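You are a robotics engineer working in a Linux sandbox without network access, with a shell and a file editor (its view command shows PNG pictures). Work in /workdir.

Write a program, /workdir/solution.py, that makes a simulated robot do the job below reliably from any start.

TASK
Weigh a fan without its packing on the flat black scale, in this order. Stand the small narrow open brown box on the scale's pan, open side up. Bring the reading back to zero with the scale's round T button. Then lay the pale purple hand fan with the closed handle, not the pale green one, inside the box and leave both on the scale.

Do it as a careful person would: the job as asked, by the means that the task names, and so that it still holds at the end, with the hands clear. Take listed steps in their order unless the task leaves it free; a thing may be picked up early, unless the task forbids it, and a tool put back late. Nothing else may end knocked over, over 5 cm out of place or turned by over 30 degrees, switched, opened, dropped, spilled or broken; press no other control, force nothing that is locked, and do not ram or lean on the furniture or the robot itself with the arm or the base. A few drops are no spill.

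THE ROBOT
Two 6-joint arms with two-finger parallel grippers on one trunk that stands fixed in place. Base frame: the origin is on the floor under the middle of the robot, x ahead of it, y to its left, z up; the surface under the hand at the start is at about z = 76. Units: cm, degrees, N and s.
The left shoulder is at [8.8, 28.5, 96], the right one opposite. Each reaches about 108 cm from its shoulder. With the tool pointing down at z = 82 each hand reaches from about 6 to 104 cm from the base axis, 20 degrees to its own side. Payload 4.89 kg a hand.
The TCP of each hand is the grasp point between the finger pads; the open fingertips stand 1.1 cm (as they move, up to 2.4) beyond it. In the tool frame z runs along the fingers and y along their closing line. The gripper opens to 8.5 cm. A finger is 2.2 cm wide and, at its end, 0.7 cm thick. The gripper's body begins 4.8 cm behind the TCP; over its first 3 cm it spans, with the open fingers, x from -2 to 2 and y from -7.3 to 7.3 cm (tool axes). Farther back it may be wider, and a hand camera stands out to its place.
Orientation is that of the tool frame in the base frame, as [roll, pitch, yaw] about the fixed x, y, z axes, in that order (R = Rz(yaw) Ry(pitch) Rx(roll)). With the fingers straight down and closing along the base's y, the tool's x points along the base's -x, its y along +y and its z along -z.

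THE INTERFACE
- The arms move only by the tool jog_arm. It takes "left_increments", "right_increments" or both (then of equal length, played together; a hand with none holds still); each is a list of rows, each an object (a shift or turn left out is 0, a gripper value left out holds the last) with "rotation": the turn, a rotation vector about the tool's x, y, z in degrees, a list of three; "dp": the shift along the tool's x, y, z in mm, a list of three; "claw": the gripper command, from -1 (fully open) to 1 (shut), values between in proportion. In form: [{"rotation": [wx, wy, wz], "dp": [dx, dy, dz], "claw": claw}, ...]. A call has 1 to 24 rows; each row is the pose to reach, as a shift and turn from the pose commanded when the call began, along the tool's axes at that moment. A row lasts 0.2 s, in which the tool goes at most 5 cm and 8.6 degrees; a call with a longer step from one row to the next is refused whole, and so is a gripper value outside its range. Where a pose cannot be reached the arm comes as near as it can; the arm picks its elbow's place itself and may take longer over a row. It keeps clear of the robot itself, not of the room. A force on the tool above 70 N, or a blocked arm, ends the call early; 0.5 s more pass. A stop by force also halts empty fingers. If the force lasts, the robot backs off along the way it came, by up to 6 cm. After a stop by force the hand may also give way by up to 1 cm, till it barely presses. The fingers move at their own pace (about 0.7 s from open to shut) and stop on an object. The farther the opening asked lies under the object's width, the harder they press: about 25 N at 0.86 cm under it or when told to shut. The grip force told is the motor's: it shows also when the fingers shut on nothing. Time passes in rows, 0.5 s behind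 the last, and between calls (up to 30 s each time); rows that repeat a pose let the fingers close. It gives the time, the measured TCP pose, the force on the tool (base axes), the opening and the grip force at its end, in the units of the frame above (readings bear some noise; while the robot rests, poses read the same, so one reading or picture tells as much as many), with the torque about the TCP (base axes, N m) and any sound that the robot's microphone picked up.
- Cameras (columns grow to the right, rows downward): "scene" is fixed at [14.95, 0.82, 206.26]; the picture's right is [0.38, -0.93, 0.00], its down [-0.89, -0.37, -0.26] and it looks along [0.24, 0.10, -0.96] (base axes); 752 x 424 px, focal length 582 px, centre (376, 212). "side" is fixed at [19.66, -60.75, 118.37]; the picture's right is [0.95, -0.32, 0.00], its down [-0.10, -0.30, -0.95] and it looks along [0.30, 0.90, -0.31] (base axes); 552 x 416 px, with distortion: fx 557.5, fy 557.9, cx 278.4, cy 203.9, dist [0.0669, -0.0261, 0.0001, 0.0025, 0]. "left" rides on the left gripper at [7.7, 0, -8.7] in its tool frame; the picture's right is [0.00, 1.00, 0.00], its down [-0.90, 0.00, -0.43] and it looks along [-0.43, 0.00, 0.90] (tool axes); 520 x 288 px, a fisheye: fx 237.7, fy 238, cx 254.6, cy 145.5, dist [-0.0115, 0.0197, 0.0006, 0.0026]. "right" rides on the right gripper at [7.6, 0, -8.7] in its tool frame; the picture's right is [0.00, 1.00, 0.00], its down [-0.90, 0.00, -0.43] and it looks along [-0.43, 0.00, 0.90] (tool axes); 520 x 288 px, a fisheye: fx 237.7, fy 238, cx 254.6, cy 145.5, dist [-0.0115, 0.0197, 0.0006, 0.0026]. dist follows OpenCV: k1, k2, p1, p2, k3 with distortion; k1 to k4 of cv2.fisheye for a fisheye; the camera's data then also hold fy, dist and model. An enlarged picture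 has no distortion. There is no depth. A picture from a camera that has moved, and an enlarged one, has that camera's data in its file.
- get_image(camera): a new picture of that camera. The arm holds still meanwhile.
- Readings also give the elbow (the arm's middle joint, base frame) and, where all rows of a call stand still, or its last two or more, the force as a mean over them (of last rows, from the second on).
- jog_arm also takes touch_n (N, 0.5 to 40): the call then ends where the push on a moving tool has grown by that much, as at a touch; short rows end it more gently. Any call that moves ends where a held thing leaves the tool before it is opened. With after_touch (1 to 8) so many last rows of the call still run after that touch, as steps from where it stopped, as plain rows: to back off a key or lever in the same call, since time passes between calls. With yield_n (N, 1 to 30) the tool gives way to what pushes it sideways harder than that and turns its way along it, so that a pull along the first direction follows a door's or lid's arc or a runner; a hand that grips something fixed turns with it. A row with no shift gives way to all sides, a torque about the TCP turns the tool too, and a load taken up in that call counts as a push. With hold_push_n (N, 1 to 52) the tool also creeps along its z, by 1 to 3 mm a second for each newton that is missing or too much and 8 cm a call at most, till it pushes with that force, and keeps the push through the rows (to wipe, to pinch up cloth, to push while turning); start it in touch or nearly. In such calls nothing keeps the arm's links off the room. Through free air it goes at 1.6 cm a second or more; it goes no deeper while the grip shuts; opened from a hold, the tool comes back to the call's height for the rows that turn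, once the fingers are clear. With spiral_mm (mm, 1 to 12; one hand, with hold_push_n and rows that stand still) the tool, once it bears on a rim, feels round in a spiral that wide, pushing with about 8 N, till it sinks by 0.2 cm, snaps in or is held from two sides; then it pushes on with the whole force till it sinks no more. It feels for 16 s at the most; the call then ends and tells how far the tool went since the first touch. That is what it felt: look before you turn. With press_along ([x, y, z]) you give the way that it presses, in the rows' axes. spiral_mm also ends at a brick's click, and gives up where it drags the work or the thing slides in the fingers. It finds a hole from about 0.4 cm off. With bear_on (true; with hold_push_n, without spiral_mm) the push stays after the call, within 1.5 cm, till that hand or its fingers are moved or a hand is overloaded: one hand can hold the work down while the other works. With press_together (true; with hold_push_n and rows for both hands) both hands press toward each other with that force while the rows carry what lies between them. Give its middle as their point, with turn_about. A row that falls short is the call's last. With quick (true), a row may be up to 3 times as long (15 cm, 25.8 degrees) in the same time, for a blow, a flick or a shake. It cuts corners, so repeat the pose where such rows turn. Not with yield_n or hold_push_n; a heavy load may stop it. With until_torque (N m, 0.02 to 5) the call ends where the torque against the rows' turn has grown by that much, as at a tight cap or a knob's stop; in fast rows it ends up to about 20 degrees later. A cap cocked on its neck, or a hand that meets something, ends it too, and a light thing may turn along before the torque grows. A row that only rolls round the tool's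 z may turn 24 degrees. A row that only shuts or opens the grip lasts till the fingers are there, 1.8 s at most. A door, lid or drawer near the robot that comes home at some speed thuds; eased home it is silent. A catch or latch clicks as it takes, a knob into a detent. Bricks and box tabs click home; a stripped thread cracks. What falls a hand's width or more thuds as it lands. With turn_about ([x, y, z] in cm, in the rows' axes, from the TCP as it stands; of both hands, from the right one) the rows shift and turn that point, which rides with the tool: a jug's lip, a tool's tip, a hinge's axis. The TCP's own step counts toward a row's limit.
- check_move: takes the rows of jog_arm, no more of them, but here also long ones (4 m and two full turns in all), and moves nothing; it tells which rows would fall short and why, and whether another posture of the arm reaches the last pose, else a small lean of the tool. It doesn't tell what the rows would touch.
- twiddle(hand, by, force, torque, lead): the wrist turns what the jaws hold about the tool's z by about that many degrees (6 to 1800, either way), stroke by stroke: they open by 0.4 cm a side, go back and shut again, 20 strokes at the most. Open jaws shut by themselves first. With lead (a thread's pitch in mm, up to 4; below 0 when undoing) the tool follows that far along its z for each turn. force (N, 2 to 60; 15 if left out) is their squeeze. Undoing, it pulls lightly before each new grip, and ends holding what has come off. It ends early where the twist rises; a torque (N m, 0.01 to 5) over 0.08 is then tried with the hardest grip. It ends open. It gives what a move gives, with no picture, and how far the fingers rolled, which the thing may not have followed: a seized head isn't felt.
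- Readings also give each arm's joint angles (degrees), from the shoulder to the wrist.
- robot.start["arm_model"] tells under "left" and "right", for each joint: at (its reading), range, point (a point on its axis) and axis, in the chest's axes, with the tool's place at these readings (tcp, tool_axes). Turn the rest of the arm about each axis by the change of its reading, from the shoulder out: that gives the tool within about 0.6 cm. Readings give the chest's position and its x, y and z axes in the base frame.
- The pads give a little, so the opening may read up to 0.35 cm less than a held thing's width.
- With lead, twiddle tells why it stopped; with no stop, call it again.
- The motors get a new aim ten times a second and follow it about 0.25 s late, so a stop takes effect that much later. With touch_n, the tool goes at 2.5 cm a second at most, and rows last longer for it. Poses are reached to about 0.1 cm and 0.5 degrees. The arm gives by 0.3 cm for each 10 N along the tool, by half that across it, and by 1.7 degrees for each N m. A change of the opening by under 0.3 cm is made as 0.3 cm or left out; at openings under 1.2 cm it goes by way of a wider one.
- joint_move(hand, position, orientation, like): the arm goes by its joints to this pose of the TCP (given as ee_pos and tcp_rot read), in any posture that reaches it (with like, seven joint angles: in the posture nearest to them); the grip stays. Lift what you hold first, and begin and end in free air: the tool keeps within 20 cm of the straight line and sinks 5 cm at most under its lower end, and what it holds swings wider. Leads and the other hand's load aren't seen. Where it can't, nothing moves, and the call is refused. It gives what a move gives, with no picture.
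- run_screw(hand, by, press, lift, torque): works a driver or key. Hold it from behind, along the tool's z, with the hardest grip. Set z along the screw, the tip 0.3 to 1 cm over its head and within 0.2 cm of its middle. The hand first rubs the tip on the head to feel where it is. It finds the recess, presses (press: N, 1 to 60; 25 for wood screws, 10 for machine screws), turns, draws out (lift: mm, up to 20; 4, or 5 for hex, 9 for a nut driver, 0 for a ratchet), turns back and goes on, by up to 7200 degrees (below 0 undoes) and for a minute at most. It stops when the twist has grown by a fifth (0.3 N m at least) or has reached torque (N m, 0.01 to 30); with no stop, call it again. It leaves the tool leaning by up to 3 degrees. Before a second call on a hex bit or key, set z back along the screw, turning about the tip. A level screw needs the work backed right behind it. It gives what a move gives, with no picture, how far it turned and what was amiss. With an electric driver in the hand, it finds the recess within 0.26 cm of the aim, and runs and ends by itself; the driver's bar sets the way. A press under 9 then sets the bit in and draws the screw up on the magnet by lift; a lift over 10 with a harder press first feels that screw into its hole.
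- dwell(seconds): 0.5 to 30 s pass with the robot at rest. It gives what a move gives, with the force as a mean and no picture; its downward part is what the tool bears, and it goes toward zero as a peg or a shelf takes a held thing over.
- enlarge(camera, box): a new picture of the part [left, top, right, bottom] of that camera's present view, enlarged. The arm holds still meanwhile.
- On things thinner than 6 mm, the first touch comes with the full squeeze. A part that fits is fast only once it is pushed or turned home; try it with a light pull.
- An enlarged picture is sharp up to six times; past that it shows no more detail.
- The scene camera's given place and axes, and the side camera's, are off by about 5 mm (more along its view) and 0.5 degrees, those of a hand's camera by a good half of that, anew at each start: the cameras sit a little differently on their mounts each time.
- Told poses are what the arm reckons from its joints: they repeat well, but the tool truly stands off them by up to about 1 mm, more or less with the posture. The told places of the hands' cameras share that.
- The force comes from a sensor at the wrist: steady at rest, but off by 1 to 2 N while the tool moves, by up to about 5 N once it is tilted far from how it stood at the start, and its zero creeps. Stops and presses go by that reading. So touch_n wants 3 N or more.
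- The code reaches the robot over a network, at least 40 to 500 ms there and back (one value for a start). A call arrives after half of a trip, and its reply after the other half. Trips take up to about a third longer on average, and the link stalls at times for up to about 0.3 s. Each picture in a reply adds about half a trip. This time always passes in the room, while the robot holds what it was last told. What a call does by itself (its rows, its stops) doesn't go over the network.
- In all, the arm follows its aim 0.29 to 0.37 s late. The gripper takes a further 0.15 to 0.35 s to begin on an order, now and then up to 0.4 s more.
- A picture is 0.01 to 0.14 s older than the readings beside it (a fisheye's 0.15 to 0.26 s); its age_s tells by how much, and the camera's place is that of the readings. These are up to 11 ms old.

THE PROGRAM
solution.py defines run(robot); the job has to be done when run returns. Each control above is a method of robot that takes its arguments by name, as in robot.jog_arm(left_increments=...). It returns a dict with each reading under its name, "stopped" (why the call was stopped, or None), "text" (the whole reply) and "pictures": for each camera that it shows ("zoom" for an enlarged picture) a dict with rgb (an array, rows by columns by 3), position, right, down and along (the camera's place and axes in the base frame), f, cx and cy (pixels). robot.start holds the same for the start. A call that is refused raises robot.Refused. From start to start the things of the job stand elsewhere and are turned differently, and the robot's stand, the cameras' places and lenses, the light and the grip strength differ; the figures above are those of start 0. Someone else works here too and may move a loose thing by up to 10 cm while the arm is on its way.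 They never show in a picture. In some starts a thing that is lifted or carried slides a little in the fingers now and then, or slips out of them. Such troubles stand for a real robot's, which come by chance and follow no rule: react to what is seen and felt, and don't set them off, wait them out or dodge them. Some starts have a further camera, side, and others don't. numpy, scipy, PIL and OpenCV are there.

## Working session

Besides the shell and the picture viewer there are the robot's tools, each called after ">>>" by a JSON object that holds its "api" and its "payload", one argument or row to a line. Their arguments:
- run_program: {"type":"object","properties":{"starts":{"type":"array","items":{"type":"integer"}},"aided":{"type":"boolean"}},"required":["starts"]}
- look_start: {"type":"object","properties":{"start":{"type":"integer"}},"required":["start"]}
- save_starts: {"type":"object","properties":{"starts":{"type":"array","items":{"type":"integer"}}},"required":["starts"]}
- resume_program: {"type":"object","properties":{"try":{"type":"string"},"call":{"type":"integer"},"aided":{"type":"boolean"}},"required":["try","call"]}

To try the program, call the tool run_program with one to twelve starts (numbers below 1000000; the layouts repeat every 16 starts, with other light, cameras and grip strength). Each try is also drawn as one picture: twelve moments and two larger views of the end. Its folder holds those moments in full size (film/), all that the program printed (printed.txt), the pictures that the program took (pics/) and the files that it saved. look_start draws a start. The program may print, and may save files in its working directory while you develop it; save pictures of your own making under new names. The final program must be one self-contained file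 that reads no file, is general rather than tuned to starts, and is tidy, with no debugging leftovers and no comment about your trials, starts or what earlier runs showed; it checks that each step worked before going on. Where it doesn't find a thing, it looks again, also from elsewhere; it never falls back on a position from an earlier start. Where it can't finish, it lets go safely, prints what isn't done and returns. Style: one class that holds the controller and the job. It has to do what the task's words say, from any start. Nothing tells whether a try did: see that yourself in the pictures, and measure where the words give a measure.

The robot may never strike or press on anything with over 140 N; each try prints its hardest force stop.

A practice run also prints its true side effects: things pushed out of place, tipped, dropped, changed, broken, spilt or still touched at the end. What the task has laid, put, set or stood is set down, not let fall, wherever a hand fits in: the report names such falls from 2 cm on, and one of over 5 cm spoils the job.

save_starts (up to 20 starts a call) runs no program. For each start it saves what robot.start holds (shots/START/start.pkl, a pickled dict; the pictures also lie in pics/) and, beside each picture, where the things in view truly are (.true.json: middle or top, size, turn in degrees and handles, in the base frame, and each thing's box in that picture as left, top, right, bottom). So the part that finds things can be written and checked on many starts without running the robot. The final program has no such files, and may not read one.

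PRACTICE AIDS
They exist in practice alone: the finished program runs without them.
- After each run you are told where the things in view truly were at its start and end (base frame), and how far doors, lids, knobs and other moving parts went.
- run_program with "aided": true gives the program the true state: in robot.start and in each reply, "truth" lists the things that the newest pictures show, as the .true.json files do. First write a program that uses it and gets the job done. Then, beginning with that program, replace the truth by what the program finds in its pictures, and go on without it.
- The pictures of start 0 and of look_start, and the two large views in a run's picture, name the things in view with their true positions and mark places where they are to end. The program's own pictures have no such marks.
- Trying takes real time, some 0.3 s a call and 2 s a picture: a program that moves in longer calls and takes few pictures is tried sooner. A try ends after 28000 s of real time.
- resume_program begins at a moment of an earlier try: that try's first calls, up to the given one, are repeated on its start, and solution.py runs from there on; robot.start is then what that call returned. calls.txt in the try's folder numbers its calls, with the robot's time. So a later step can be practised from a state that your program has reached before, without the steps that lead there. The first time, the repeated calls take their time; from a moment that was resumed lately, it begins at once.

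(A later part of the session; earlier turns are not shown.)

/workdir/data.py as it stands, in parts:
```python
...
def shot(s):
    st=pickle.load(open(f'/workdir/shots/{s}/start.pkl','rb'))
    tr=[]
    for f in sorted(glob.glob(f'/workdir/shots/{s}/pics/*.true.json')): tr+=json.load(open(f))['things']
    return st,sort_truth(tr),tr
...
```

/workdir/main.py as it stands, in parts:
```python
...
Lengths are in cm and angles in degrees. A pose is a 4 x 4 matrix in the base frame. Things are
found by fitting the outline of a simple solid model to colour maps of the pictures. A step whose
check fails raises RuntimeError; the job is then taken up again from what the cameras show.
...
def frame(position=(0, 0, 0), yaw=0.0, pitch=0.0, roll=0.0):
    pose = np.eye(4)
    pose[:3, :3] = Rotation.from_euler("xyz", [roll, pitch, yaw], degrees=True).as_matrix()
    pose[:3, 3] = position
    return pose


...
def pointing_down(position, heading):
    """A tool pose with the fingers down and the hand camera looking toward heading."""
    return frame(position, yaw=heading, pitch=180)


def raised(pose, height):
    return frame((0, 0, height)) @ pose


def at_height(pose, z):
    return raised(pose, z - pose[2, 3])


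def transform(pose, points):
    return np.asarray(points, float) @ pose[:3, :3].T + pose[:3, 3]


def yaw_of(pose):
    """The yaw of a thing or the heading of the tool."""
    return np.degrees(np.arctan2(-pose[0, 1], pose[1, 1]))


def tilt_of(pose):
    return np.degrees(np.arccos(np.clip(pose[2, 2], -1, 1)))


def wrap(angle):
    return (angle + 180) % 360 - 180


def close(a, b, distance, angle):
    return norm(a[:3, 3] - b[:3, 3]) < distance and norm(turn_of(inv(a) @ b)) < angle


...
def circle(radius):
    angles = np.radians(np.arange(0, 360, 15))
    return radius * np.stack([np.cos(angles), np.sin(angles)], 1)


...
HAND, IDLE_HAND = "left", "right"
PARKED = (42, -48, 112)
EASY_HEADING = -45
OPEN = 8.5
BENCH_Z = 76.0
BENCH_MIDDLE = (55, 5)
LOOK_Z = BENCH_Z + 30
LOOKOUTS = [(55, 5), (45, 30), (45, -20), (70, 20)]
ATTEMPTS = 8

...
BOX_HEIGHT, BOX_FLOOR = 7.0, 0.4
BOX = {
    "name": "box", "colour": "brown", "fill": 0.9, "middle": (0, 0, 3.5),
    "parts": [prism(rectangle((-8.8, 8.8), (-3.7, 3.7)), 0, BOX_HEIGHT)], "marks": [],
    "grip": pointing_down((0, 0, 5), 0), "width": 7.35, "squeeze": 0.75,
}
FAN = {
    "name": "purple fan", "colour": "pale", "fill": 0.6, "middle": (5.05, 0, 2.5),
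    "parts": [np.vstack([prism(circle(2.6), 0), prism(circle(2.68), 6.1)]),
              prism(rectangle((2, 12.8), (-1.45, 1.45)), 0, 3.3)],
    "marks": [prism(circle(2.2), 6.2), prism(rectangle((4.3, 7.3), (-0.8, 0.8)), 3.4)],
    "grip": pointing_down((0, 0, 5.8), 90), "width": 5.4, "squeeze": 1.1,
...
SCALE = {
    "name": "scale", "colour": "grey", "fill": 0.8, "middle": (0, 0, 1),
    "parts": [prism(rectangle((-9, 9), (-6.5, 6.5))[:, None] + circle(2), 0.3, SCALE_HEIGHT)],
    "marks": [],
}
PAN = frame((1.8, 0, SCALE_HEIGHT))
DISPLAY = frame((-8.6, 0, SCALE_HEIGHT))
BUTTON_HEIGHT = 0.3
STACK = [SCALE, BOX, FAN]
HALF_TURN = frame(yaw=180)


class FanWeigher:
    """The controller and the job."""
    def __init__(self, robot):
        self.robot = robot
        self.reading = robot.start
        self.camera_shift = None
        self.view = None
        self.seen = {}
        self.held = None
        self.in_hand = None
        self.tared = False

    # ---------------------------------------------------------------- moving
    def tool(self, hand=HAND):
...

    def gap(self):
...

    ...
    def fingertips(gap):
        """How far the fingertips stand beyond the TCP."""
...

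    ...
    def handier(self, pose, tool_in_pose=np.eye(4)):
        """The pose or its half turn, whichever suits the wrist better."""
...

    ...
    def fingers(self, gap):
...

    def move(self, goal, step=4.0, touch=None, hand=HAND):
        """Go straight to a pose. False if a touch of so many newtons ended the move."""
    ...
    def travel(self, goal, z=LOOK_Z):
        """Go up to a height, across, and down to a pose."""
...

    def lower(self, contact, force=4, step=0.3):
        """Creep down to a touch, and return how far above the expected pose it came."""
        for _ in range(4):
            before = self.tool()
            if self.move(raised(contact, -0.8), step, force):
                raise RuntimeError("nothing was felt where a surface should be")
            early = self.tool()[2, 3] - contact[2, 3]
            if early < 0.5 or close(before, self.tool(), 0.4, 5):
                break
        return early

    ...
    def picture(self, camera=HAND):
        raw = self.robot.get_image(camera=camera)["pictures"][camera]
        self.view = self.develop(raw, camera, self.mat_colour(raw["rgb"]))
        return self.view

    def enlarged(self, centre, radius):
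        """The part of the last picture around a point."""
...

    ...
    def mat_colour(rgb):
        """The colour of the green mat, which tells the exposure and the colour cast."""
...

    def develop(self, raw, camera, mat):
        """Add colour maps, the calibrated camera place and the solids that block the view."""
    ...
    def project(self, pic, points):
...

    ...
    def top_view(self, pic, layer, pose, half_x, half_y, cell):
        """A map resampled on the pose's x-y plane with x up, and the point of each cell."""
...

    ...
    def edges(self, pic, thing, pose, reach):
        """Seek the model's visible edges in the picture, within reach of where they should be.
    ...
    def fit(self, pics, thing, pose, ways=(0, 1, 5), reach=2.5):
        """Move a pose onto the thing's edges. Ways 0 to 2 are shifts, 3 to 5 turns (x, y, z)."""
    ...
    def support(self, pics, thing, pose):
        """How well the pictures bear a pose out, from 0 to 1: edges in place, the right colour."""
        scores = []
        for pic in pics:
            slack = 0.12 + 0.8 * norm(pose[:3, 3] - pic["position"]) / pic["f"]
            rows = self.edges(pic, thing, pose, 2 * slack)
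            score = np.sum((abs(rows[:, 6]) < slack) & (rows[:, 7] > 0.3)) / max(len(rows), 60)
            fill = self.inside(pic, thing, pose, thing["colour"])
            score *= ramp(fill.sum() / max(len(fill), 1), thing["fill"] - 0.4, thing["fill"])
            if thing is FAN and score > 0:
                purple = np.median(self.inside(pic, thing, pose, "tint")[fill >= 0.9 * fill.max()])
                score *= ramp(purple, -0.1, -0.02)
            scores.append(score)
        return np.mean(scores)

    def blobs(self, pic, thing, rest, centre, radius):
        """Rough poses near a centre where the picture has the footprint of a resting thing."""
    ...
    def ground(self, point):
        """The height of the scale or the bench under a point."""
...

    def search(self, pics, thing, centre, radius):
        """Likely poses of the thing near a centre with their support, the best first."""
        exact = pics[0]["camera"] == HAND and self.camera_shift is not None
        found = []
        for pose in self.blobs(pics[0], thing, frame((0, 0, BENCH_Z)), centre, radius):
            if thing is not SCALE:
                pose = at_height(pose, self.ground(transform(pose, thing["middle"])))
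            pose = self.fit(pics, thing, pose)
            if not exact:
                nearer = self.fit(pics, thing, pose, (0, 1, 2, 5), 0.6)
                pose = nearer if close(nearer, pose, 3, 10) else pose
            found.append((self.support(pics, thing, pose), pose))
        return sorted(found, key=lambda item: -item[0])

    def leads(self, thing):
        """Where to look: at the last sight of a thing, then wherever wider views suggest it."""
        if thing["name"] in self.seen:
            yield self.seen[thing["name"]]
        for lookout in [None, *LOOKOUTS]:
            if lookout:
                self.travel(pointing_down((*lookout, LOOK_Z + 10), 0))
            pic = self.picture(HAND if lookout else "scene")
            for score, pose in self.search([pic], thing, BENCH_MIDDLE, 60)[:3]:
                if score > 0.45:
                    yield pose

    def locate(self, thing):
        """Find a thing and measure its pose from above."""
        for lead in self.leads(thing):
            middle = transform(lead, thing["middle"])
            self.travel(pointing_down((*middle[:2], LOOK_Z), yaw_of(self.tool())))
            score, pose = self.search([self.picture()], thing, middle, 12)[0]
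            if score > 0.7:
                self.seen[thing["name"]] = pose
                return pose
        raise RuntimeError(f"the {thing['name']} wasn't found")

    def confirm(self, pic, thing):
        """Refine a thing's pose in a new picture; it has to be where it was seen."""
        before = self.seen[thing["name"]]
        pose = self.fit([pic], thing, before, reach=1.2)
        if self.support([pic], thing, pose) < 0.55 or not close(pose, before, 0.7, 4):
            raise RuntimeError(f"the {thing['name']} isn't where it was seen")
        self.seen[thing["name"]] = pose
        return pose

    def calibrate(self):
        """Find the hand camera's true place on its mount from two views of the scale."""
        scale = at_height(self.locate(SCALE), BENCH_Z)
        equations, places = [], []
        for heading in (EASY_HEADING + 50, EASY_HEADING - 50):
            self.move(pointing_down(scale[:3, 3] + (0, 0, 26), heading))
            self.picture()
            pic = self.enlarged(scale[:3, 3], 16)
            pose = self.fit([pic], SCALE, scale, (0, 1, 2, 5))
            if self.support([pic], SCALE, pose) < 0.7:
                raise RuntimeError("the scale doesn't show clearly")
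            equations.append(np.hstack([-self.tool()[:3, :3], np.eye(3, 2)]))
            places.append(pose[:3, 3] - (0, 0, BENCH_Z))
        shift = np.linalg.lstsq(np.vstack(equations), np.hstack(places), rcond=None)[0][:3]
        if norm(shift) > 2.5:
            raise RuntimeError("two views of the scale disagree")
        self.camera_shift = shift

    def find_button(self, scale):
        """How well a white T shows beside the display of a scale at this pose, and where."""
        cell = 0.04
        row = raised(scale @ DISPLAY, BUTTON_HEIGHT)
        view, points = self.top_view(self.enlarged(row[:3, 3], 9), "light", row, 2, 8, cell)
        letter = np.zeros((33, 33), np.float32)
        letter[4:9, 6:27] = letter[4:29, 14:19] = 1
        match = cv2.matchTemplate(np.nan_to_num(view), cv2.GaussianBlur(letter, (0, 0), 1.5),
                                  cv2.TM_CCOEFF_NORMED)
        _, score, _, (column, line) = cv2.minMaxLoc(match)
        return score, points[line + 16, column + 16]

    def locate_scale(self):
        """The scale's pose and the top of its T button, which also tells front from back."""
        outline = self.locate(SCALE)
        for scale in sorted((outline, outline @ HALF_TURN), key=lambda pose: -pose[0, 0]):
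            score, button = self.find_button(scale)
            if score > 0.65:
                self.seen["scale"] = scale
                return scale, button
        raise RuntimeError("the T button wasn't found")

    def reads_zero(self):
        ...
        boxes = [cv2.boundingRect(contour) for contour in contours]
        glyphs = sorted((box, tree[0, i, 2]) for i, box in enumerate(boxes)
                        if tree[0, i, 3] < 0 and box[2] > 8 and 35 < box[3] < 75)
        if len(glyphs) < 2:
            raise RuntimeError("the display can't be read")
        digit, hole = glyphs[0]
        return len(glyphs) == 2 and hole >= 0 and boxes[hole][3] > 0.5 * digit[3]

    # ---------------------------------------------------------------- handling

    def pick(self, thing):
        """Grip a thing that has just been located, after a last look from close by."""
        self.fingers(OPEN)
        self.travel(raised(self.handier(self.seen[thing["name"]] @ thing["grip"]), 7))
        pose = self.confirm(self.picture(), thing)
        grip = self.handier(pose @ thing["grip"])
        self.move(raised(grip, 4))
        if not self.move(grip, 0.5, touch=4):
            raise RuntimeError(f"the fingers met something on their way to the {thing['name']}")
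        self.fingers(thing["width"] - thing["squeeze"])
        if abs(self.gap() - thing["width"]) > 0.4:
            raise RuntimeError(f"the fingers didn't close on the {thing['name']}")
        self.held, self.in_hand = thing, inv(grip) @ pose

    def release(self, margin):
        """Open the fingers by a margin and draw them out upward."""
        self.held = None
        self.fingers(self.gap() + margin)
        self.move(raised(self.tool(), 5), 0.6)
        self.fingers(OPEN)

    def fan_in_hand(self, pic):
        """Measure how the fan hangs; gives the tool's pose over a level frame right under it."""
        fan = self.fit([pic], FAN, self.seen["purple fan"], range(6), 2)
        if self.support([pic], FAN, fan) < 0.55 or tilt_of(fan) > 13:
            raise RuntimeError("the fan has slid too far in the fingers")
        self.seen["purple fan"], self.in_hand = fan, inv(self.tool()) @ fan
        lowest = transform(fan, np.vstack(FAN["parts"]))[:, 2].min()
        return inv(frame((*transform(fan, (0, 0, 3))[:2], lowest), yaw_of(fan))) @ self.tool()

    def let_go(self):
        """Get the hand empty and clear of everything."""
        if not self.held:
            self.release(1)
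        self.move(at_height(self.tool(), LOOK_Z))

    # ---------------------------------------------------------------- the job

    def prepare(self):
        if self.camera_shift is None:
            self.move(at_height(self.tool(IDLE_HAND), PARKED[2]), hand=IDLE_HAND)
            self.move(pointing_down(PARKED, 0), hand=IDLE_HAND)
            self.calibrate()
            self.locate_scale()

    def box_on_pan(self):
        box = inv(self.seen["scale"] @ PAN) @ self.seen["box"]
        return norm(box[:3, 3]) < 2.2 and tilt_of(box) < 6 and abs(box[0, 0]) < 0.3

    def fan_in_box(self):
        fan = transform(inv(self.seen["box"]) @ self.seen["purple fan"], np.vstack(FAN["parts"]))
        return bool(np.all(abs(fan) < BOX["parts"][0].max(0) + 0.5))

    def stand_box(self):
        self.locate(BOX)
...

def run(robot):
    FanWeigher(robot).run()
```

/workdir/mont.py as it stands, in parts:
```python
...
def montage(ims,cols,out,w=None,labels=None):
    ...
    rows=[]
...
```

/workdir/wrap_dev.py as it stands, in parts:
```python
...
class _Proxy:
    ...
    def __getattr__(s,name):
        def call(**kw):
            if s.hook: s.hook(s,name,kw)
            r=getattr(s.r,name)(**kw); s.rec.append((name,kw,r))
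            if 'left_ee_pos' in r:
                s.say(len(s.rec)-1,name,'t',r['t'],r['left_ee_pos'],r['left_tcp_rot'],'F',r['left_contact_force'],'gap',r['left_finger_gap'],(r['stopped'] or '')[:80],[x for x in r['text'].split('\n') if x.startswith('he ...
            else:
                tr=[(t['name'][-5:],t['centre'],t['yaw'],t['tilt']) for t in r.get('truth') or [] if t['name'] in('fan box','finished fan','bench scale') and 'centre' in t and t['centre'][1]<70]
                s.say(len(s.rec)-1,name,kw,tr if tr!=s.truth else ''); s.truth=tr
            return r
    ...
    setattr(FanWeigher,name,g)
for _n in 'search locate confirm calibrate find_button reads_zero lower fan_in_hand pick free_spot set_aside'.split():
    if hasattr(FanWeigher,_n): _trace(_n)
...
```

>>> {"api": "run_program", "payload": {
  "starts": [0,1,3,6,7,8],
  "aided": true
}}

```text
start 0: the program ran to its end; ended at 25 s after 21 calls; force stops 0; side effects: none; picture: runs/010_start0/film.png
truly, at the start (base frame, cm): fan box middle [40.5, 31.7, 79.5], turned 80.0 degrees; bench scale pan top [60.8, 0.0, 77.8], turned -90.0 degrees; bench scale tare button middle [50.4, -5.5, 77.9], slid to -0.0 (shut 0.0, open 0.2); finished fan middle [61.0, 17.6, 79.2], turned -176.0 degrees; fan box top [40.5, 31.7, 76.1], turned 80.0 degrees; vane wheel middle [71.0, 53.0, 98.5], turned to 0.0 degrees (shut 0.0, open 360.0); green fan power button middle [55.1, 34.0, 79.4], slid to -0.0 (shut 0.0, open 0.1); handle cover middle [56.1, 34.0, 79.0], turned 180.0 degrees; finished fan middle [59.0, 34.0, 79.2], turned 180.0 degrees; bench scale middle [59.0, 0.0, 76.9], turned -90.0 degrees; rubber stamp middle [66.0, -17.0, 79.9], turned -90.0 degrees; lot card middle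 [53.0, -20.0, 76.1], turned -90.0 degrees; purple fan power button middle [57.1, 17.4, 79.4], slid to -0.0 (shut 0.0, open 0.1); handle cover middle [58.1, 17.4, 79.0], turned -176.0 degrees; air tester switch middle [60.6, 70.0, 81.1], turned to 0.0 degrees (shut 0.0, open 90.0); ink pad middle [64.0, -35.0, 76.8], turned -90.0 degrees
truly, at the end (base frame, cm): fan box middle [40.5, 31.7, 79.5], turned 80.0 degrees; bench scale pan top [60.8, 0.0, 77.8], turned -90.0 degrees; bench scale tare button middle [50.4, -5.5, 77.9], slid to -0.0 (shut 0.0, open 0.2); finished fan middle [61.0, 17.6, 79.2], turned -176.0 degrees; fan box top [40.5, 31.7, 76.1], turned 80.0 degrees; purple fan power button middle [57.1, 17.4, 79.4], slid to -0.0 (shut 0.0, open 0.1); bench scale middle [59.0, 0.0, 76.9], turned -90.0 degrees; handle cover middle [58.1, 17.4, 79.0], turned -176.0 degrees; fan impeller middle [66.0, 18.0, 78.3], turned to -0.0 degrees (shut 0.0, open 360.0); ink pad middle [64.0, -35.0, 76.8], turned -90.0 degrees; rubber stamp middle [66.0, -17.0, 79.9], turned -90.0 degrees
truly, parts that move: bench scale tare button slides from 0 (shut) to 2 (open) mm: -0 at the start, -0 to -0 on the way, -0 at the end; vane wheel turns from 0 (shut) to 360 (open) degrees: 0 at the start, 0 to 0 on the way, 0 at the end; green fan power button slides from 0 (shut) to 1 (open) mm: -0 at the start, -0 to -0 on the way, -0 at the end; purple fan power button slides from 0 (shut) to 1 (open) mm: -0 at the start, -0 to -0 on the way, -0 at the end; air tester switch turns from 0 (shut) to 90 (open) degrees: 0 at the start, 0 to 0 on the way, 0 at the end; zero key slides from 0 (shut) to 2 (open) mm: -0 at the start, -0 to -0 on the way, -0 at the end; count key slides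 from 0 (shut) to 2 (open) mm: -0 at the start, -0 to -0 on the way, -0 at the end; fan impeller turns from 0 (shut) to 360 (open) degrees: -0 at the start, -0 to -0 on the way, -0 at the end
t 24.4 22 calls

start 1: the program ran to its end; ended at 25 s after 21 calls; force stops 0; side effects: none; picture: runs/010_start1/film.png
truly, at the start (base frame, cm): fan box middle [36.2, 34.6, 79.5], turned 25.0 degrees; bench scale pan top [65.8, -5.0, 77.8], turned -90.0 degrees; bench scale tare button middle [55.4, -10.5, 77.9], slid to -0.0 (shut 0.0, open 0.2); finished fan middle [66.0, 12.6, 79.2], turned -176.0 degrees; fan box top [36.2, 34.6, 76.1], turned 25.0 degrees; vane wheel middle [76.0, 48.0, 98.5], turned to 0.0 degrees (shut 0.0, open 360.0); bench scale middle [64.0, -5.0, 76.9], turned -90.0 degrees; green fan power button middle [60.1, 29.0, 79.4], slid to -0.0 (shut 0.0, open 0.1); handle cover middle [61.1, 29.0, 79.0], turned 180.0 degrees; lot card middle [58.0, -25.0, 76.1], turned -90.0 degrees; finished fan middle [64.0, 29.0, 79.2], turned 180.0 degrees; rubber stamp middle [71.0, -22.0, 79.9], turned -90.0 degrees; purple fan power button middle [62.1, 12.4, 79.4], slid to -0.0 (shut 0.0, open 0.1); handle cover middle [63.1, 12.4, 79.0], turned -176.0 degrees; air tester switch middle [65.6, 65.0, 81.1], turned to 0.0 degrees (shut 0.0, open 90.0); zero key middle [53.8, 64.5, 78.5], slid to -0.0 (shut 0.0, open 0.2)
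truly, at the end (base frame, cm): fan box middle [36.2, 34.6, 79.5], turned 25.0 degrees; bench scale pan top [65.8, -5.0, 77.8], turned -90.0 degrees; bench scale tare button middle [55.4, -10.5, 77.9], slid to -0.0 (shut 0.0, open 0.2); finished fan middle [66.0, 12.6, 79.2], turned -176.0 degrees; fan box top [36.2, 34.6, 76.1], turned 25.0 degrees; purple fan power button middle [62.1, 12.4, 79.4], slid to -0.0 (shut 0.0, open 0.1); bench scale middle [64.0, -5.0, 76.9], turned -90.0 degrees; handle cover middle [63.1, 12.4, 79.0], turned -176.0 degrees; fan impeller middle [71.0, 13.0, 78.3], turned to -0.0 degrees (shut 0.0, open 360.0); ink pad middle [69.0, -40.0, 76.8], turned -90.0 degrees; rubber stamp middle [71.0, -22.0, 79.9], turned -90.0 degrees
truly, parts that move: bench scale tare button slides from 0 (shut) to 2 (open) mm: -0 at the start, -0 to -0 on the way, -0 at the end; vane wheel turns from 0 (shut) to 360 (open) degrees: 0 at the start, 0 to 0 on the way, 0 at the end; green fan power button slides from 0 (shut) to 1 (open) mm: -0 at the start, -0 to -0 on the way, -0 at the end; purple fan power button slides from 0 (shut) to 1 (open) mm: -0 at the start, -0 to -0 on the way, -0 at the end; air tester switch turns from 0 (shut) to 90 (open) degrees: 0 at the start, 0 to 0 on the way, 0 at the end; zero key slides from 0 (shut) to 2 (open) mm: -0 at the start, -0 to -0 on the way, -0 at the end; count key slides from 0 (shut) to 2 (open) mm: -0 at the start, -0 to -0 on the way, -0 at the end; fan impeller turns from 0 (shut) to 360 (open) degrees: -0 at the start, -0 to -0 on the way, -0 at the end
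t 24.8 22 calls

start 3: the program ran to its end; ended at 20 s after 21 calls; force stops 0; side effects: none; picture: runs/010_start3/film.png
truly, at the start (base frame, cm): fan box middle [35.1, -6.3, 79.5], turned 2.0 degrees; bench scale pan top [65.8, -5.0, 77.8], turned -90.0 degrees; bench scale tare button middle [55.4, -10.5, 77.9], slid to -0.0 (shut 0.0, open 0.2); finished fan middle [66.0, 12.6, 79.2], turned -176.0 degrees; fan box top [35.1, -6.3, 76.1], turned 2.0 degrees; purple fan power button middle [62.1, 12.4, 79.4], slid to -0.0 (shut 0.0, open 0.1); handle cover middle [63.1, 12.4, 79.0], turned -176.0 degrees; handle cover middle [61.1, 29.0, 79.0], turned 180.0 degrees; finished fan middle [64.0, 29.0, 79.2], turned 180.0 degrees; ink pad middle [69.0, -40.0, 76.8], turned -90.0 degrees; bench scale middle [64.0, -5.0, 76.9], turned -90.0 degrees; rubber stamp middle [71.0, -22.0, 79.9], turned -90.0 degrees; lot card middle [58.0, -25.0, 76.1], turned -90.0 degrees; vane wheel middle [76.0, 48.0, 98.5], turned to 0.0 degrees (shut 0.0, open 360.0)
truly, at the end (base frame, cm): fan box middle [35.1, -6.3, 79.5], turned 2.0 degrees; bench scale pan top [65.8, -5.0, 77.8], turned -90.0 degrees; bench scale tare button middle [55.4, -10.5, 77.9], slid to -0.0 (shut 0.0, open 0.2); finished fan middle [66.0, 12.6, 79.2], turned -176.0 degrees; fan box top [35.1, -6.3, 76.1], turned 2.0 degrees; purple fan power button middle [62.1, 12.4, 79.4], slid to -0.0 (shut 0.0, open 0.1); bench scale middle [64.0, -5.0, 76.9], turned -90.0 degrees; handle cover middle [63.1, 12.4, 79.0], turned -176.0 degrees; fan impeller middle [71.0, 13.0, 78.3], turned to -0.0 degrees (shut 0.0, open 360.0); ink pad middle [69.0, -40.0, 76.8], turned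 -90.0 degrees; rubber stamp middle [71.0, -22.0, 79.9], turned -90.0 degrees
truly, parts that move: bench scale tare button slides from 0 (shut) to 2 (open) mm: -0 at the start, -0 to -0 on the way, -0 at the end; purple fan power button slides from 0 (shut) to 1 (open) mm: -0 at the start, -0 to -0 on the way, -0 at the end; vane wheel turns from 0 (shut) to 360 (open) degrees: 0 at the start, 0 to 0 on the way, 0 at the end; fan impeller turns from 0 (shut) to 360 (open) degrees: -0 at the start, -0 to -0 on the way, -0 at the end; green fan power button slides from 0 (shut) to 1 (open) mm: -0 at the start, -0 to -0 on the way, -0 at the end
t 19.9 22 calls

start 6: the program ran to its end; ended at 30 s after 21 calls; force stops 0; side effects: none; picture: runs/010_start6/film.png
truly, at the start (base frame, cm): fan box middle [44.7, 17.2, 79.5], turned 65.0 degrees; bench scale pan top [70.8, -5.0, 77.8], turned -90.0 degrees; bench scale tare button middle [60.4, -10.5, 77.9], slid to -0.0 (shut 0.0, open 0.2); finished fan middle [71.0, 12.6, 79.2], turned -176.0 degrees; fan box top [44.7, 17.2, 76.1], turned 65.0 degrees; handle cover middle [66.1, 29.0, 79.0], turned 180.0 degrees; lot card middle [63.0, -25.0, 76.1], turned -90.0 degrees; finished fan middle [69.0, 29.0, 79.2], turned 180.0 degrees; rubber stamp middle [76.0, -22.0, 79.9], turned -90.0 degrees; handle cover middle [68.1, 12.4, 79.0], turned -176.0 degrees; ink pad middle [74.0, -40.0, 76.8], turned -90.0 degrees; bench scale middle [69.0, -5.0, 76.9], turned -90.0 degrees
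truly, at the end (base frame, cm): fan box middle [44.7, 17.2, 79.5], turned 65.0 degrees; bench scale pan top [70.8, -5.0, 77.8], turned -90.0 degrees; bench scale tare button middle [60.4, -10.5, 77.9], slid to -0.0 (shut 0.0, open 0.2); finished fan middle [71.0, 12.6, 79.2], turned -176.0 degrees; fan box top [44.7, 17.2, 76.1], turned 65.0 degrees; purple fan power button middle [67.1, 12.4, 79.4], slid to -0.0 (shut 0.0, open 0.1); bench scale middle [69.0, -5.0, 76.9], turned -90.0 degrees; handle cover middle [68.1, 12.4, 79.0], turned -176.0 degrees; fan impeller middle [76.0, 13.0, 78.3], turned to -0.0 degrees (shut 0.0, open 360.0); rubber stamp middle [76.0, -22.0, 79.9], turned -90.0 degrees
truly, parts that move: bench scale tare button slides from 0 (shut) to 2 (open) mm: -0 at the start, -0 to -0 on the way, -0 at the end; fan impeller turns from 0 (shut) to 360 (open) degrees: -0 at the start, -0 to -0 on the way, -0 at the end; purple fan power button slides from 0 (shut) to 1 (open) mm: -0 at the start, -0 to -0 on the way, -0 at the end; green fan power button slides from 0 (shut) to 1 (open) mm: -0 at the start, -0 to -0 on the way, -0 at the end
t 29.0 22 calls

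start 7: the program ran to its end; ended at 23 s after 21 calls; force stops 0; side effects: none; picture: runs/010_start7/film.png
truly, at the start (base frame, cm): fan box middle [34.0, 26.5, 79.5], turned -125.0 degrees; bench scale pan top [65.8, 0.0, 77.8], turned -90.0 degrees; bench scale tare button middle [55.4, -5.5, 77.9], slid to -0.0 (shut 0.0, open 0.2); finished fan middle [66.0, 17.6, 79.2], turned -176.0 degrees; fan box top [34.0, 26.5, 76.1], turned -125.0 degrees; vane wheel middle [76.0, 53.0, 98.5], turned to 0.0 degrees (shut 0.0, open 360.0); green fan power button middle [60.0, 34.0, 79.4], slid to -0.0 (shut 0.0, open 0.1); handle cover middle [61.1, 34.0, 79.0], turned -180.0 degrees; finished fan middle [64.0, 34.0, 79.2], turned 180.0 degrees; air tester switch middle [65.6, 70.0, 81.1], turned to 0.0 degrees (shut 0.0, open 90.0); zero key middle [53.8, 69.5, 78.5], slid to -0.0 (shut 0.0, open 0.2); tally counter middle [55.0, 72.0, 77.1], turned -90.0 degrees; count key middle [53.8, 73.6, 78.5], slid to -0.0 (shut 0.0, open 0.2); lot card middle [58.0, -20.0, 76.1], turned -90.0 degrees; bench scale middle [64.0, 0.0, 76.9], turned -90.0 degrees; rubber stamp middle [71.0, -17.0, 79.9], turned -90.0 degrees
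truly, at the end (base frame, cm): fan box middle [34.0, 26.5, 79.5], turned -125.0 degrees; bench scale pan top [65.8, 0.0, 77.8], turned -90.0 degrees; bench scale tare button middle [55.4, -5.5, 77.9], slid to -0.0 (shut 0.0, open 0.2); finished fan middle [66.0, 17.6, 79.2], turned -176.0 degrees; fan box top [34.0, 26.5, 76.1], turned -125.0 degrees; purple fan power button middle [62.1, 17.4, 79.4], slid to -0.0 (shut 0.0, open 0.1); bench scale middle [64.0, 0.0, 76.9], turned -90.0 degrees; handle cover middle [63.1, 17.4, 79.0], turned -176.0 degrees; fan impeller middle [71.0, 18.0, 78.3], turned to -0.0 degrees (shut 0.0, open 360.0); rubber stamp middle [71.0, -17.0, 79.9], turned -90.0 degrees
truly, parts that move: bench scale tare button slides from 0 (shut) to 2 (open) mm: -0 at the start, -0 to -0 on the way, -0 at the end; vane wheel turns from 0 (shut) to 360 (open) degrees: 0 at the start, 0 to 0 on the way, 0 at the end; green fan power button slides from 0 (shut) to 1 (open) mm: -0 at the start, -0 to -0 on the way, -0 at the end; air tester switch turns from 0 (shut) to 90 (open) degrees: 0 at the start, 0 to 0 on the way, 0 at the end; zero key slides from 0 (shut) to 2 (open) mm: -0 at the start, -0 to -0 on the way, -0 at the end; count key slides from 0 (shut) to 2 (open) mm: -0 at the start, -0 to -0 on the way, -0 at the end; purple fan power button slides from 0 (shut) to 1 (open) mm: -0 at the start, -0 to -0 on the way, -0 at the end; fan impeller turns from 0 (shut) to 360 (open) degrees: -0 at the start, -0 to -0 on the way, -0 at the end
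t 22.4 22 calls

start 8: the program ran to its end; ended at 28 s after 21 calls; force stops 0; side effects: none; picture: runs/010_start8/film.png
truly, at the start (base frame, cm): fan box middle [38.4, 27.1, 79.5], turned 66.0 degrees; bench scale pan top [65.8, -10.0, 77.8], turned -90.0 degrees; bench scale tare button middle [55.4, -15.5, 77.9], slid to -0.0 (shut 0.0, open 0.2); finished fan middle [66.0, 7.6, 79.2], turned -176.0 degrees; fan box top [38.4, 27.1, 76.1], turned 66.0 degrees; green fan power button middle [60.1, 24.0, 79.4], slid to -0.0 (shut 0.0, open 0.1); handle cover middle [61.1, 24.0, 79.0], turned 180.0 degrees; vane wheel middle [76.0, 43.0, 98.5], turned to 0.0 degrees (shut 0.0, open 360.0); bench scale middle [64.0, -10.0, 76.9], turned -90.0 degrees; finished fan middle [64.0, 24.0, 79.2], turned 180.0 degrees; rubber stamp middle [71.0, -27.0, 79.9], turned -90.0 degrees; lot card middle [58.0, -30.0, 76.1], turned -90.0 degrees; purple fan power button middle [62.1, 7.4, 79.4], slid to -0.0 (shut 0.0, open 0.1); handle cover middle [63.1, 7.4, 79.0], turned -176.0 degrees; zero key middle [53.8, 59.5, 78.5], slid to -0.0 (shut 0.0, open 0.2); ink pad middle [69.0, -45.0, 76.8], turned -90.0 degrees
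truly, at the end (base frame, cm): fan box middle [38.4, 27.1, 79.5], turned 66.0 degrees; bench scale pan top [65.8, -10.0, 77.8], turned -90.0 degrees; bench scale tare button middle [55.4, -15.5, 77.9], slid to -0.0 (shut 0.0, open 0.2); finished fan middle [66.0, 7.6, 79.2], turned -176.0 degrees; fan box top [38.4, 27.1, 76.1], turned 66.0 degrees; purple fan power button middle [62.1, 7.4, 79.4], slid to -0.0 (shut 0.0, open 0.1); bench scale middle [64.0, -10.0, 76.9], turned -90.0 degrees; handle cover middle [63.1, 7.4, 79.0], turned -176.0 degrees; fan impeller middle [71.0, 8.0, 78.3], turned to -0.0 degrees (shut 0.0, open 360.0); lot card middle [58.0, -30.0, 76.1], turned -90.0 degrees; ink pad middle [69.0, -45.0, 76.8], turned -90.0 degrees; rubber stamp middle [71.0, -27.0, 79.9], turned -90.0 degrees
truly, parts that move: bench scale tare button slides from 0 (shut) to 2 (open) mm: -0 at the start, -0 to -0 on the way, -0 at the end; green fan power button slides from 0 (shut) to 1 (open) mm: -0 at the start, -0 to -0 on the way, -0 at the end; vane wheel turns from 0 (shut) to 360 (open) degrees: 0 at the start, 0 to 0 on the way, 0 at the end; purple fan power button slides from 0 (shut) to 1 (open) mm: -0 at the start, -0 to -0 on the way, -0 at the end; zero key slides from 0 (shut) to 2 (open) mm: -0 at the start, -0 to -0 on the way, -0 at the end; air tester switch turns from 0 (shut) to 90 (open) degrees: 0 at the start, 0 to 0 on the way, 0 at the end; count key slides from 0 (shut) to 2 (open) mm: -0 at the start, -0 to -0 on the way, -0 at the end; fan impeller turns from 0 (shut) to 360 (open) degrees: -0 at the start, -0 to -0 on the way, -0 at the end
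t 27.3 22 calls
```

```bash
cd /workdir; cat > rp.py <<'E'
from main import *
from data import *
from mont import montage
class Play:
    Refused=KeyError
    def __init__(s,rec): s.rec=rec; s.start=rec[0][2]
def load(d):
    rec=pickle.load(open(f'/workdir/runs/{d}/rec.pkl','rb')); return rec
def walk(rec,w):
    for i,(n,kw,r) in enumerate(rec):
        if 'left_ee_pos' in r: w.reading=r
        elif n=='get_image':
            raw=r['pictures'][kw['camera']]; w.view=w.develop(raw,kw['camera'],w.mat_colour(raw['rgb'])); yield i,n,w.view,r
        elif n=='enlarge': yield i,n,w.develop(r['pictures']['zoom'],kw['camera'],w.view['mat']),r
def draw(w,pic,items,k=1):
    im=cv2.resize(pic['rgb'][:,:,::-1].copy(),None,fx=k,fy=k)
    for th,p in items:
        rows=w.edges(pic,th,p,0.4)
        for uv,r in zip(w.project(pic,rows[:,:3]),rows):
            cv2.circle(im,tuple(int(round(x*k-.5)) for x in np.clip(uv,-1e4,1e4)),1,(0,255,255) if abs(r[6])<.2 and r[7]>.3 else (0,0,255),-1)
    return im
E
cat > t5.py <<'E'
from rp import *
np.set_printoptions(suppress=True,linewidth=200,precision=2)
for s in (0,1,3,6,7,8):
    rec=load(f'010_start{s}'); w=FanWeigher(Play(rec)); c=np.array(shot(s)[1]['scale']['centre'])-[0,0,.9]
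    out={'get_image':[],'enlarge':[]}
    for i,n,pic,r in walk(rec,w):
        p=w.fit([pic],SCALE,frame(c),(0,1,2,5)); R=w.tool()[:3,:3]
        out[n].append([*(R.T@(p[:3,3]-c)),yaw_of(p)])
    a=np.array(out['enlarge']); b=np.array(out['get_image'])
    print(s,'x',a[:,0],'y',a[:,1],'z',a[:,2],'yaw',a[:,3].round(1),'| fish-zoom',(b-a).mean(0))
E
python t5.py
```

```text
0 x [0.44 0.45 0.45 0.42 0.41 0.36] y [0.11 0.07 0.06 0.05 0.05 0.04] z [-0.08 -0.01 -0.03  0.03  0.01  0.  ] yaw [-0.1 -0.1 -0.  -0.1 -0.1 -0.1] | fish-zoom [ 0.08 -0.03 -0.13  0.  ]
1 x [0.2  0.25 0.23 0.33 0.33 0.34] y [-0.01  0.03  0.08 -0.03 -0.03 -0.03] z [-0.08 -0.11 -0.18 -0.07 -0.06  0.08] yaw [0.3 0.3 0.4 0.3 0.3 0.3] | fish-zoom [ 0.04 -0.04  0.07  0.03]
3 x [-0.68 -0.63 -0.61 -0.35 -0.34 -0.45] y [0.33 0.29 0.2  0.23 0.28 0.31] z [0.56 0.55 0.51 0.6  0.63 0.59] yaw [-0.3 -0.2 -0.2 -0.3 -0.4 -0.3] | fish-zoom [ 0.07 -0.04 -0.04  0.03]
6 x [-0.08 -0.07 -0.04 -0.03 -0.02 -0.1 ] y [-0.4  -0.36 -0.36 -0.13 -0.13 -0.12] z [-0.15 -0.17 -0.17 -0.07 -0.05  0.05] yaw [-0.2 -0.2 -0.2 -0.3 -0.3 -0.2] | fish-zoom [ 0.05 -0.03  0.04 -0.  ]
7 x [0.17 0.15 0.12 0.1  0.13 0.03] y [-0.15 -0.14 -0.14 -0.22 -0.21 -0.23] z [-0.41 -0.51 -0.49 -0.42 -0.42 -0.37] yaw [-0.3 -0.3 -0.2 -0.4 -0.4 -0.3] | fish-zoom [ 0.06 -0.05 -0.05  0.04]
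8 x [-0.55 -0.46 -0.41 -0.32 -0.4  -0.57] y [-0.15 -0.11 -0.08 -0.03 -0.05 -0.13] z [-0.28 -0.27 -0.26 -0.21 -0.2  -0.12] yaw [-0.3 -0.2 -0.1 -0.3 -0.3 -0.2] | fish-zoom [ 0.07 -0.04 -0.02  0.05]
```

```bash
cd /workdir; cat > t6.py <<'E'
from rp import *
rec=load('009_start3'); w=FanWeigher(Play(rec)); w.camera_shift=np.array([0.47,-0.19,-0.57]); ims=[]
def g(v,k): 
    v=np.exp(np.nan_to_num(v)); return cv2.cvtColor(cv2.resize(np.uint8(np.clip(v,0,255)),None,fx=k,fy=k,interpolation=cv2.INTER_NEAREST),cv2.COLOR_GRAY2BGR)
for i,n,pic,r in walk(rec,w):
    if i in (15,46):
        v,_=w.top_view(pic,'light',frame({15:(55.42,-10.35,78.1),46:(55.44,-10.39,78.1)}[i]),1,1,0.04); im=g(v,8)
        for k in range(0,51,5): cv2.line(im,(k*8,0),(k*8,8),(0,255,255)); cv2.line(im,(0,k*8),(8,k*8),(0,255,255))
        ims.append(im)
    if i==58: ims.append(g(w.top_view(pic,'light',frame((64.48-8.6,-5.04,77.8)),1.5,3.2,0.025)[0],2))
montage(ims,3,'view/a.png')
E
python t6.py
```

```text
(no output)
```

View /workdir/view/a.png

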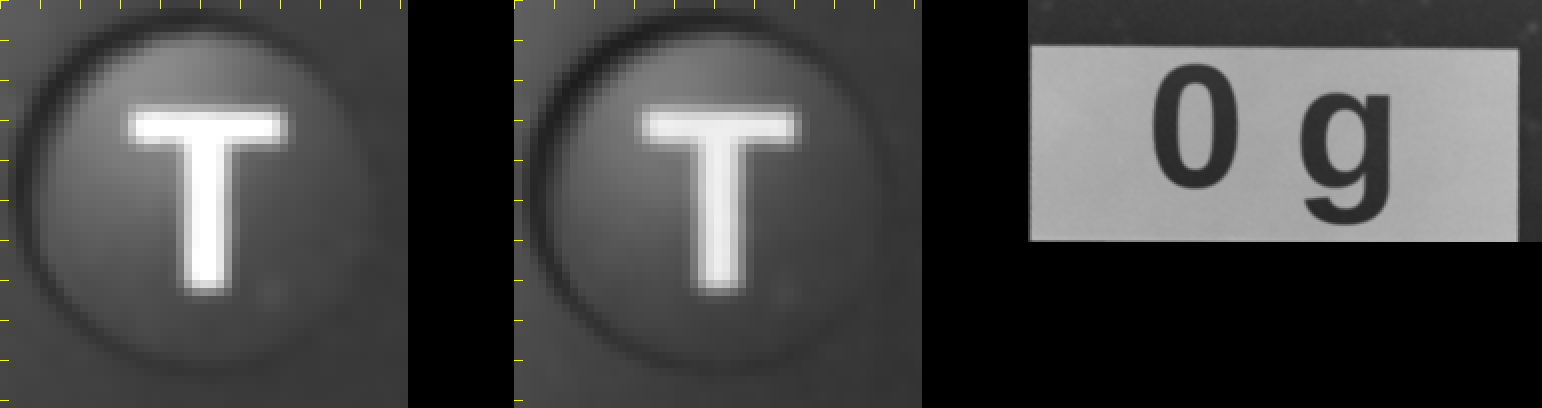

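```bash
cd /workdir; python - <<'E'
import re
s=open('main.py').read()
def rep(a,b,n=1):
    global s
    assert s.count(a)>=1,a
    s=s.replace(a,b) if n==0 else s.replace(a,b,n)
def between(a,b,new):
    global s
    i=s.index(a); j=s.index(b,i); s=s[:i]+new+s[j:]
rep('''EASY_HEADING = -45
''','''SHOULDER, REACH = np.array([6, 42]), 90
EASY_HEADING = -40
''')
rep('LOOKOUTS = [(55, 5), (45, 30), (45, -20), (70, 20)]\nATTEMPTS = 8','LOOKOUTS = [(38, 20), (58, 10), (38, -15), (58, 40)]\nROUNDS = 16')
rep('max(len(rows), 60)','max(len(rows), 90)')
rep('''raised(contact, -0.8), step, force)''','''raised(contact, -1.2), step, force)''')
between('    def search(self','    def confirm(','''    def search(self, pics, thing, centre, radius):
        """Likely poses of the thing near a centre with their support, the best first.

        One picture finds a thing that stands level; with more, it may lie in any way.
        """
        exact = pics[0]["camera"] == HAND and self.camera_shift is not None
        found = []
        for pose in self.blobs(pics[0], thing, frame((0, 0, BENCH_Z)), centre, radius):
            if thing is not SCALE:
                pose = at_height(pose, self.ground(transform(pose, thing["middle"])))
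            pose = self.fit(pics, thing, pose)
            if len(pics) > 1:
                pose = self.fit(pics, thing, pose, range(6))
            elif not exact:
                nearer = self.fit(pics, thing, pose, (0, 1, 2, 5), 0.6)
                pose = nearer if close(nearer, pose, 3, 10) else pose
            if norm(pose[:2, 3] - SHOULDER) < REACH:
                found.append((self.support(pics, thing, pose), pose))
        return sorted(found, key=lambda item: -item[0])

    def look(self, point, heading, z=LOOK_Z):
        """A picture from above a point, or from as near to that as the arm easily comes."""
        offset = np.asarray(point[:2]) - SHOULDER
        place = SHOULDER + offset * min(1, (REACH - 9) / norm(offset))
        self.travel(pointing_down((*place, z), heading))
        return self.picture()

    def overviews(self):
        yield self.first_view
        for lookout in LOOKOUTS:
            yield self.picture("scene")
            yield self.look(lookout, 0, LOOK_Z + 10)

    def leads(self, thing):
        """Where to look: at the last sight of a thing, then wherever wider views suggest it."""
        if thing["name"] in self.seen:
            yield self.seen[thing["name"]]
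        for pic in self.overviews():
            yield from (pose for score, pose in self.search([pic], thing, BENCH_MIDDLE, 60)
                        if score > 0.4)

    def sightings(self, thing):
        """Follow the leads, and yield each pose that a look from above bears out."""
        visited = []
        for lead in self.leads(thing):
            middle = transform(lead, thing["middle"])
            if any(norm(middle[:2] - place) < 4 for place in visited):
                continue
            visited.append(middle[:2])
            pics = []
            for heading in sorted((0, -90), key=lambda h: abs(wrap(h - yaw_of(self.tool())))):
                pics.insert(0, self.look(middle, heading))
                for score, pose in self.search(pics, thing, middle, 12)[:1]:
                    if score > 0.8:
                        yield pose
        raise RuntimeError(f"the {thing['name']} wasn't found")

''')
between('    def calibrate(self','    # ---------------------------------------------------------------- handling','''    def calibrate(self):
        """Find the hand camera's true place on its mount from two views of the scale."""
        scale = self.seen["scale"]
        equations, places = [], []
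        for heading in (EASY_HEADING + 55, EASY_HEADING - 55):
            self.look(scale[:3, 3], heading)
            pic = self.enlarged(scale[:3, 3], 16)
            pose = self.fit([pic], SCALE, scale, (0, 1, 2, 5))
            if self.support([pic], SCALE, pose) < 0.7:
                raise RuntimeError("the scale doesn't show clearly")
            equations.append(np.hstack([-self.tool()[:3, :3], np.eye(3, 2)]))
            places.append(pose[:3, 3] - (0, 0, BENCH_Z))
        shift = np.linalg.lstsq(np.vstack(equations), np.hstack(places), rcond=None)[0][:3]
        if norm(shift) > 2.5:
            raise RuntimeError("two views of the scale disagree")
        self.camera_shift = shift

    def find_button(self, scale):
        """How well a white T shows beside the display of a scale at this pose, and where."""
        row = raised(scale @ DISPLAY, BUTTON_HEIGHT)
        view, points = self.top_view(self.enlarged(row[:3, 3], 9), "light", row, 2, 8, 0.04)
        letter = np.zeros((31, 31), np.float32)
        letter[4:8, 6:25] = letter[4:27, 13:18] = 1
        match = cv2.matchTemplate(np.exp(np.nan_to_num(view)), cv2.GaussianBlur(letter, (0, 0), 1),
                                  cv2.TM_CCOEFF_NORMED)
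        _, score, _, (column, line) = cv2.minMaxLoc(match)
        return score, points[line + 15, column + 15]

    def locate_scale(self):
        """Find the scale and its T button, which also tells front from back."""
        for outline in self.sightings(SCALE):
            for scale in sorted((outline, outline @ HALF_TURN), key=lambda pose: -pose[0, 0]):
                score, button = self.find_button(scale)
                if score > 0.8:
                    self.seen["scale"], self.button = scale, button
                    return

    def reads_zero(self):
        """Whether the display shows just one digit before the unit, with a zero's tall hole."""
        display = self.seen["scale"] @ DISPLAY
        view, _ = self.top_view(self.enlarged(display[:3, 3], 5), "light", display, 1.8, 3.6, 0.025)
        view = np.exp(np.nan_to_num(view))
        ink = np.pad(np.uint8(view < np.percentile(view[40:-40, 50:-50], [3, 75]).mean()), 1,
                     constant_values=1)
        contours, tree = cv2.findContours(ink, cv2.RETR_CCOMP, cv2.CHAIN_APPROX_SIMPLE)
        boxes = [cv2.boundingRect(contour) for contour in contours]
        glyphs = sorted((box, hole) for box, (_, _, hole, parent) in zip(boxes, tree[0])
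                        if parent < 0 and box[2] > 10 and 45 < box[3] < 85)
        if len(glyphs) < 2:
            raise RuntimeError("the display can't be read")
        digit, hole = glyphs[0]
        return len(glyphs) == 2 and hole >= 0 and boxes[hole][3] > 0.5 * digit[3]

''')
between('    def release(self','def run(robot)','''    def release(self, margin):
        """Open the fingers by a margin, draw them out and open them wide."""
        self.held = None
        self.fingers(self.gap() + margin)
        self.move(self.tool() @ frame((0, 0, -5)), 0.6)
        self.fingers(OPEN)

    def fan_in_hand(self):
        """Measure how the fan hangs; gives the tool's pose as seen from the levelled fan."""
        fan = self.fit([self.picture()], FAN, self.seen["purple fan"], range(6), 2)
        if self.support([self.view], FAN, fan) < 0.55 or tilt_of(fan) > 13:
            raise RuntimeError("the fan has slid too far in the fingers")
        self.seen["purple fan"], self.in_hand = fan, inv(self.tool()) @ fan
        return inv(frame(transform(fan, (0, 0, 3)) - (0, 0, 3), yaw_of(fan))) @ self.tool()

    def free_spot(self):
        """An empty place on the mat near the front of the scale."""
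        front = transform(self.seen["scale"], (-25, 0, 0))
        view, points = self.top_view(self.picture("scene"), "not mat", frame(front), 45, 45, 1)
        room = cv2.distanceTransform(np.uint8(view < 0.5), cv2.DIST_L2, 5)
        merit = np.minimum(room, 13) - 0.1 * norm(points - front, axis=-1)
        return points[np.unravel_index(np.argmax(merit), merit.shape)]

    def set_aside(self):
        """Put what is held down on the mat."""
        goal = pointing_down(self.free_spot() + (0, 0, self.held["grip"][2, 3]), EASY_HEADING)
        self.travel(raised(goal, 6), BENCH_Z + 20)
        self.lower(goal)
        self.release(OPEN)

    def let_go(self):
        """Get the hand empty and up, clear of everything."""
        if self.held:
            self.set_aside()
        elif self.gap() < OPEN - 0.2:
            self.release(0.45)
        self.travel(at_height(self.tool(), LOOK_Z))

    # ---------------------------------------------------------------- the job

    def survey(self):
        """See where the three things are now."""
        if self.camera_shift is None:
            self.move(at_height(self.tool(IDLE_HAND), PARKED[2]), hand=IDLE_HAND)
            self.move(pointing_down(PARKED, 0), hand=IDLE_HAND)
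            self.first_view = self.picture("scene")
            self.locate_scale()
            self.calibrate()
        for thing in (FAN, BOX):
            self.seen[thing["name"]] = next(self.sightings(thing))
        self.locate_scale()

    def box_on_pan(self):
        box = inv(self.seen["scale"] @ PAN) @ self.seen["box"]
        return norm(box[:3, 3]) < 2.2 and tilt_of(box) < 6 and abs(box[0, 0]) < 0.3

    def fan_in_box(self):
        fan = transform(inv(self.seen["box"]) @ self.seen["purple fan"], np.vstack(FAN["parts"]))
        return np.all(abs(fan) < BOX["parts"][0].max(0) + 0.5)

    def stand_box(self):
        self.pick(BOX)
        scale = self.seen["scale"]
        goal = self.handier(scale @ PAN @ frame(yaw=90) @ BOX["grip"])
        above = raised(goal, 6.5)
        self.travel(frame(-20 * scale[:3, 0]) @ above, above[2, 3])
        self.move(above)
        if self.lower(goal) > 3.5:
            raise RuntimeError("the box met something above the pan")
        self.release(OPEN)

    def tare(self):
        press = self.handier(pointing_down(self.button + (0, 0, self.fingertips(0)),
                                           yaw_of(self.seen["scale"])))
        self.travel(raised(press, 8))
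        self.confirm(self.picture(), SCALE)
        self.fingers(0)
        self.move(raised(press, 1.5))
        self.lower(press, force=6, step=0.15)
        self.move(raised(press, 10))
        self.fingers(OPEN)
        self.picture()
        if not self.reads_zero():
            raise RuntimeError("the reading didn't go back to zero")
        self.tared = True

    def lay_fan(self):
        self.pick(FAN)
        box = self.seen["box"]
        carry_z = box[2, 3] + BOX_HEIGHT + 3.5 + FAN["grip"][2, 3]
        self.move(at_height(self.tool(), carry_z))
        head = frame((-FAN["middle"][0], 0, BOX_FLOOR))
        hold = head @ self.fan_in_hand()
        self.travel(at_height(self.handier(box, hold) @ hold, carry_z), carry_z)
        hold = head @ self.fan_in_hand()
        box = self.handier(self.confirm(self.view, BOX), hold)
        self.move(at_height(box @ hold, carry_z))
        if not self.move(raised(box @ hold, 3.2), 0.5, touch=4):
            raise RuntimeError("the fan met the rim of the box")
        # With the handle against its end of the box there is room for a finger behind the head.
        goal = box @ frame((1, 0, 0)) @ hold
        self.move(raised(goal, 3.2), 0.3)
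        if self.lower(goal) > 1.2:
            raise RuntimeError("the fan didn't reach the floor of the box")
        self.release(0.45)

    def advance(self):
        """Look at the bench and take the next step. True if there is none left."""
        self.survey()
        if not self.box_on_pan():
            self.to_do = STEPS
            self.stand_box()
        elif not self.fan_in_box():
            self.to_do = STEPS[1:]
            if not self.reads_zero():
                self.tare()
            self.to_do = STEPS[2:]
            self.lay_fan()
        elif self.reads_zero():
            raise RuntimeError("the scale doesn't show the fan's weight")
        else:
            self.to_do = []

    def run(self):
        for rounds_left in range(ROUNDS, -1, -1):
            try:
                self.let_go()
                if not self.to_do or not rounds_left:
                    break
                self.advance()
            except (RuntimeError, self.robot.Refused) as trouble:
                print(f"Trouble: {trouble}.")
        print(f"Not done: {'; '.join(self.to_do)}." if self.to_do else "Done.")


''')
rep('HALF_TURN = frame(yaw=180)\n','''HALF_TURN = frame(yaw=180)
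STEPS = ["stand the box on the pan", "bring the reading to zero", "lay the purple fan in the box"]
''')
rep('''        self.tared = False
''','''        self.first_view = None
        self.button = None
        self.tared = False
        self.to_do = STEPS
''')
rep('''        self.fingers(OPEN)
        self.travel(raised(self.handier''','''        self.travel(raised(self.handier''')
open('main.py','w').write(s)
E
sed -i "s/'search locate confirm/'search confirm/; s/x\[:3\])+/x[:2])+/" wrap_dev.py
cat > build.sh <<'E'
cat /workdir/main.py /workdir/wrap_dev.py "$@" > /workdir/solution.py; cd /workdir; python -c "import solution"
E
sh build.sh
```

```text
(no output)
```

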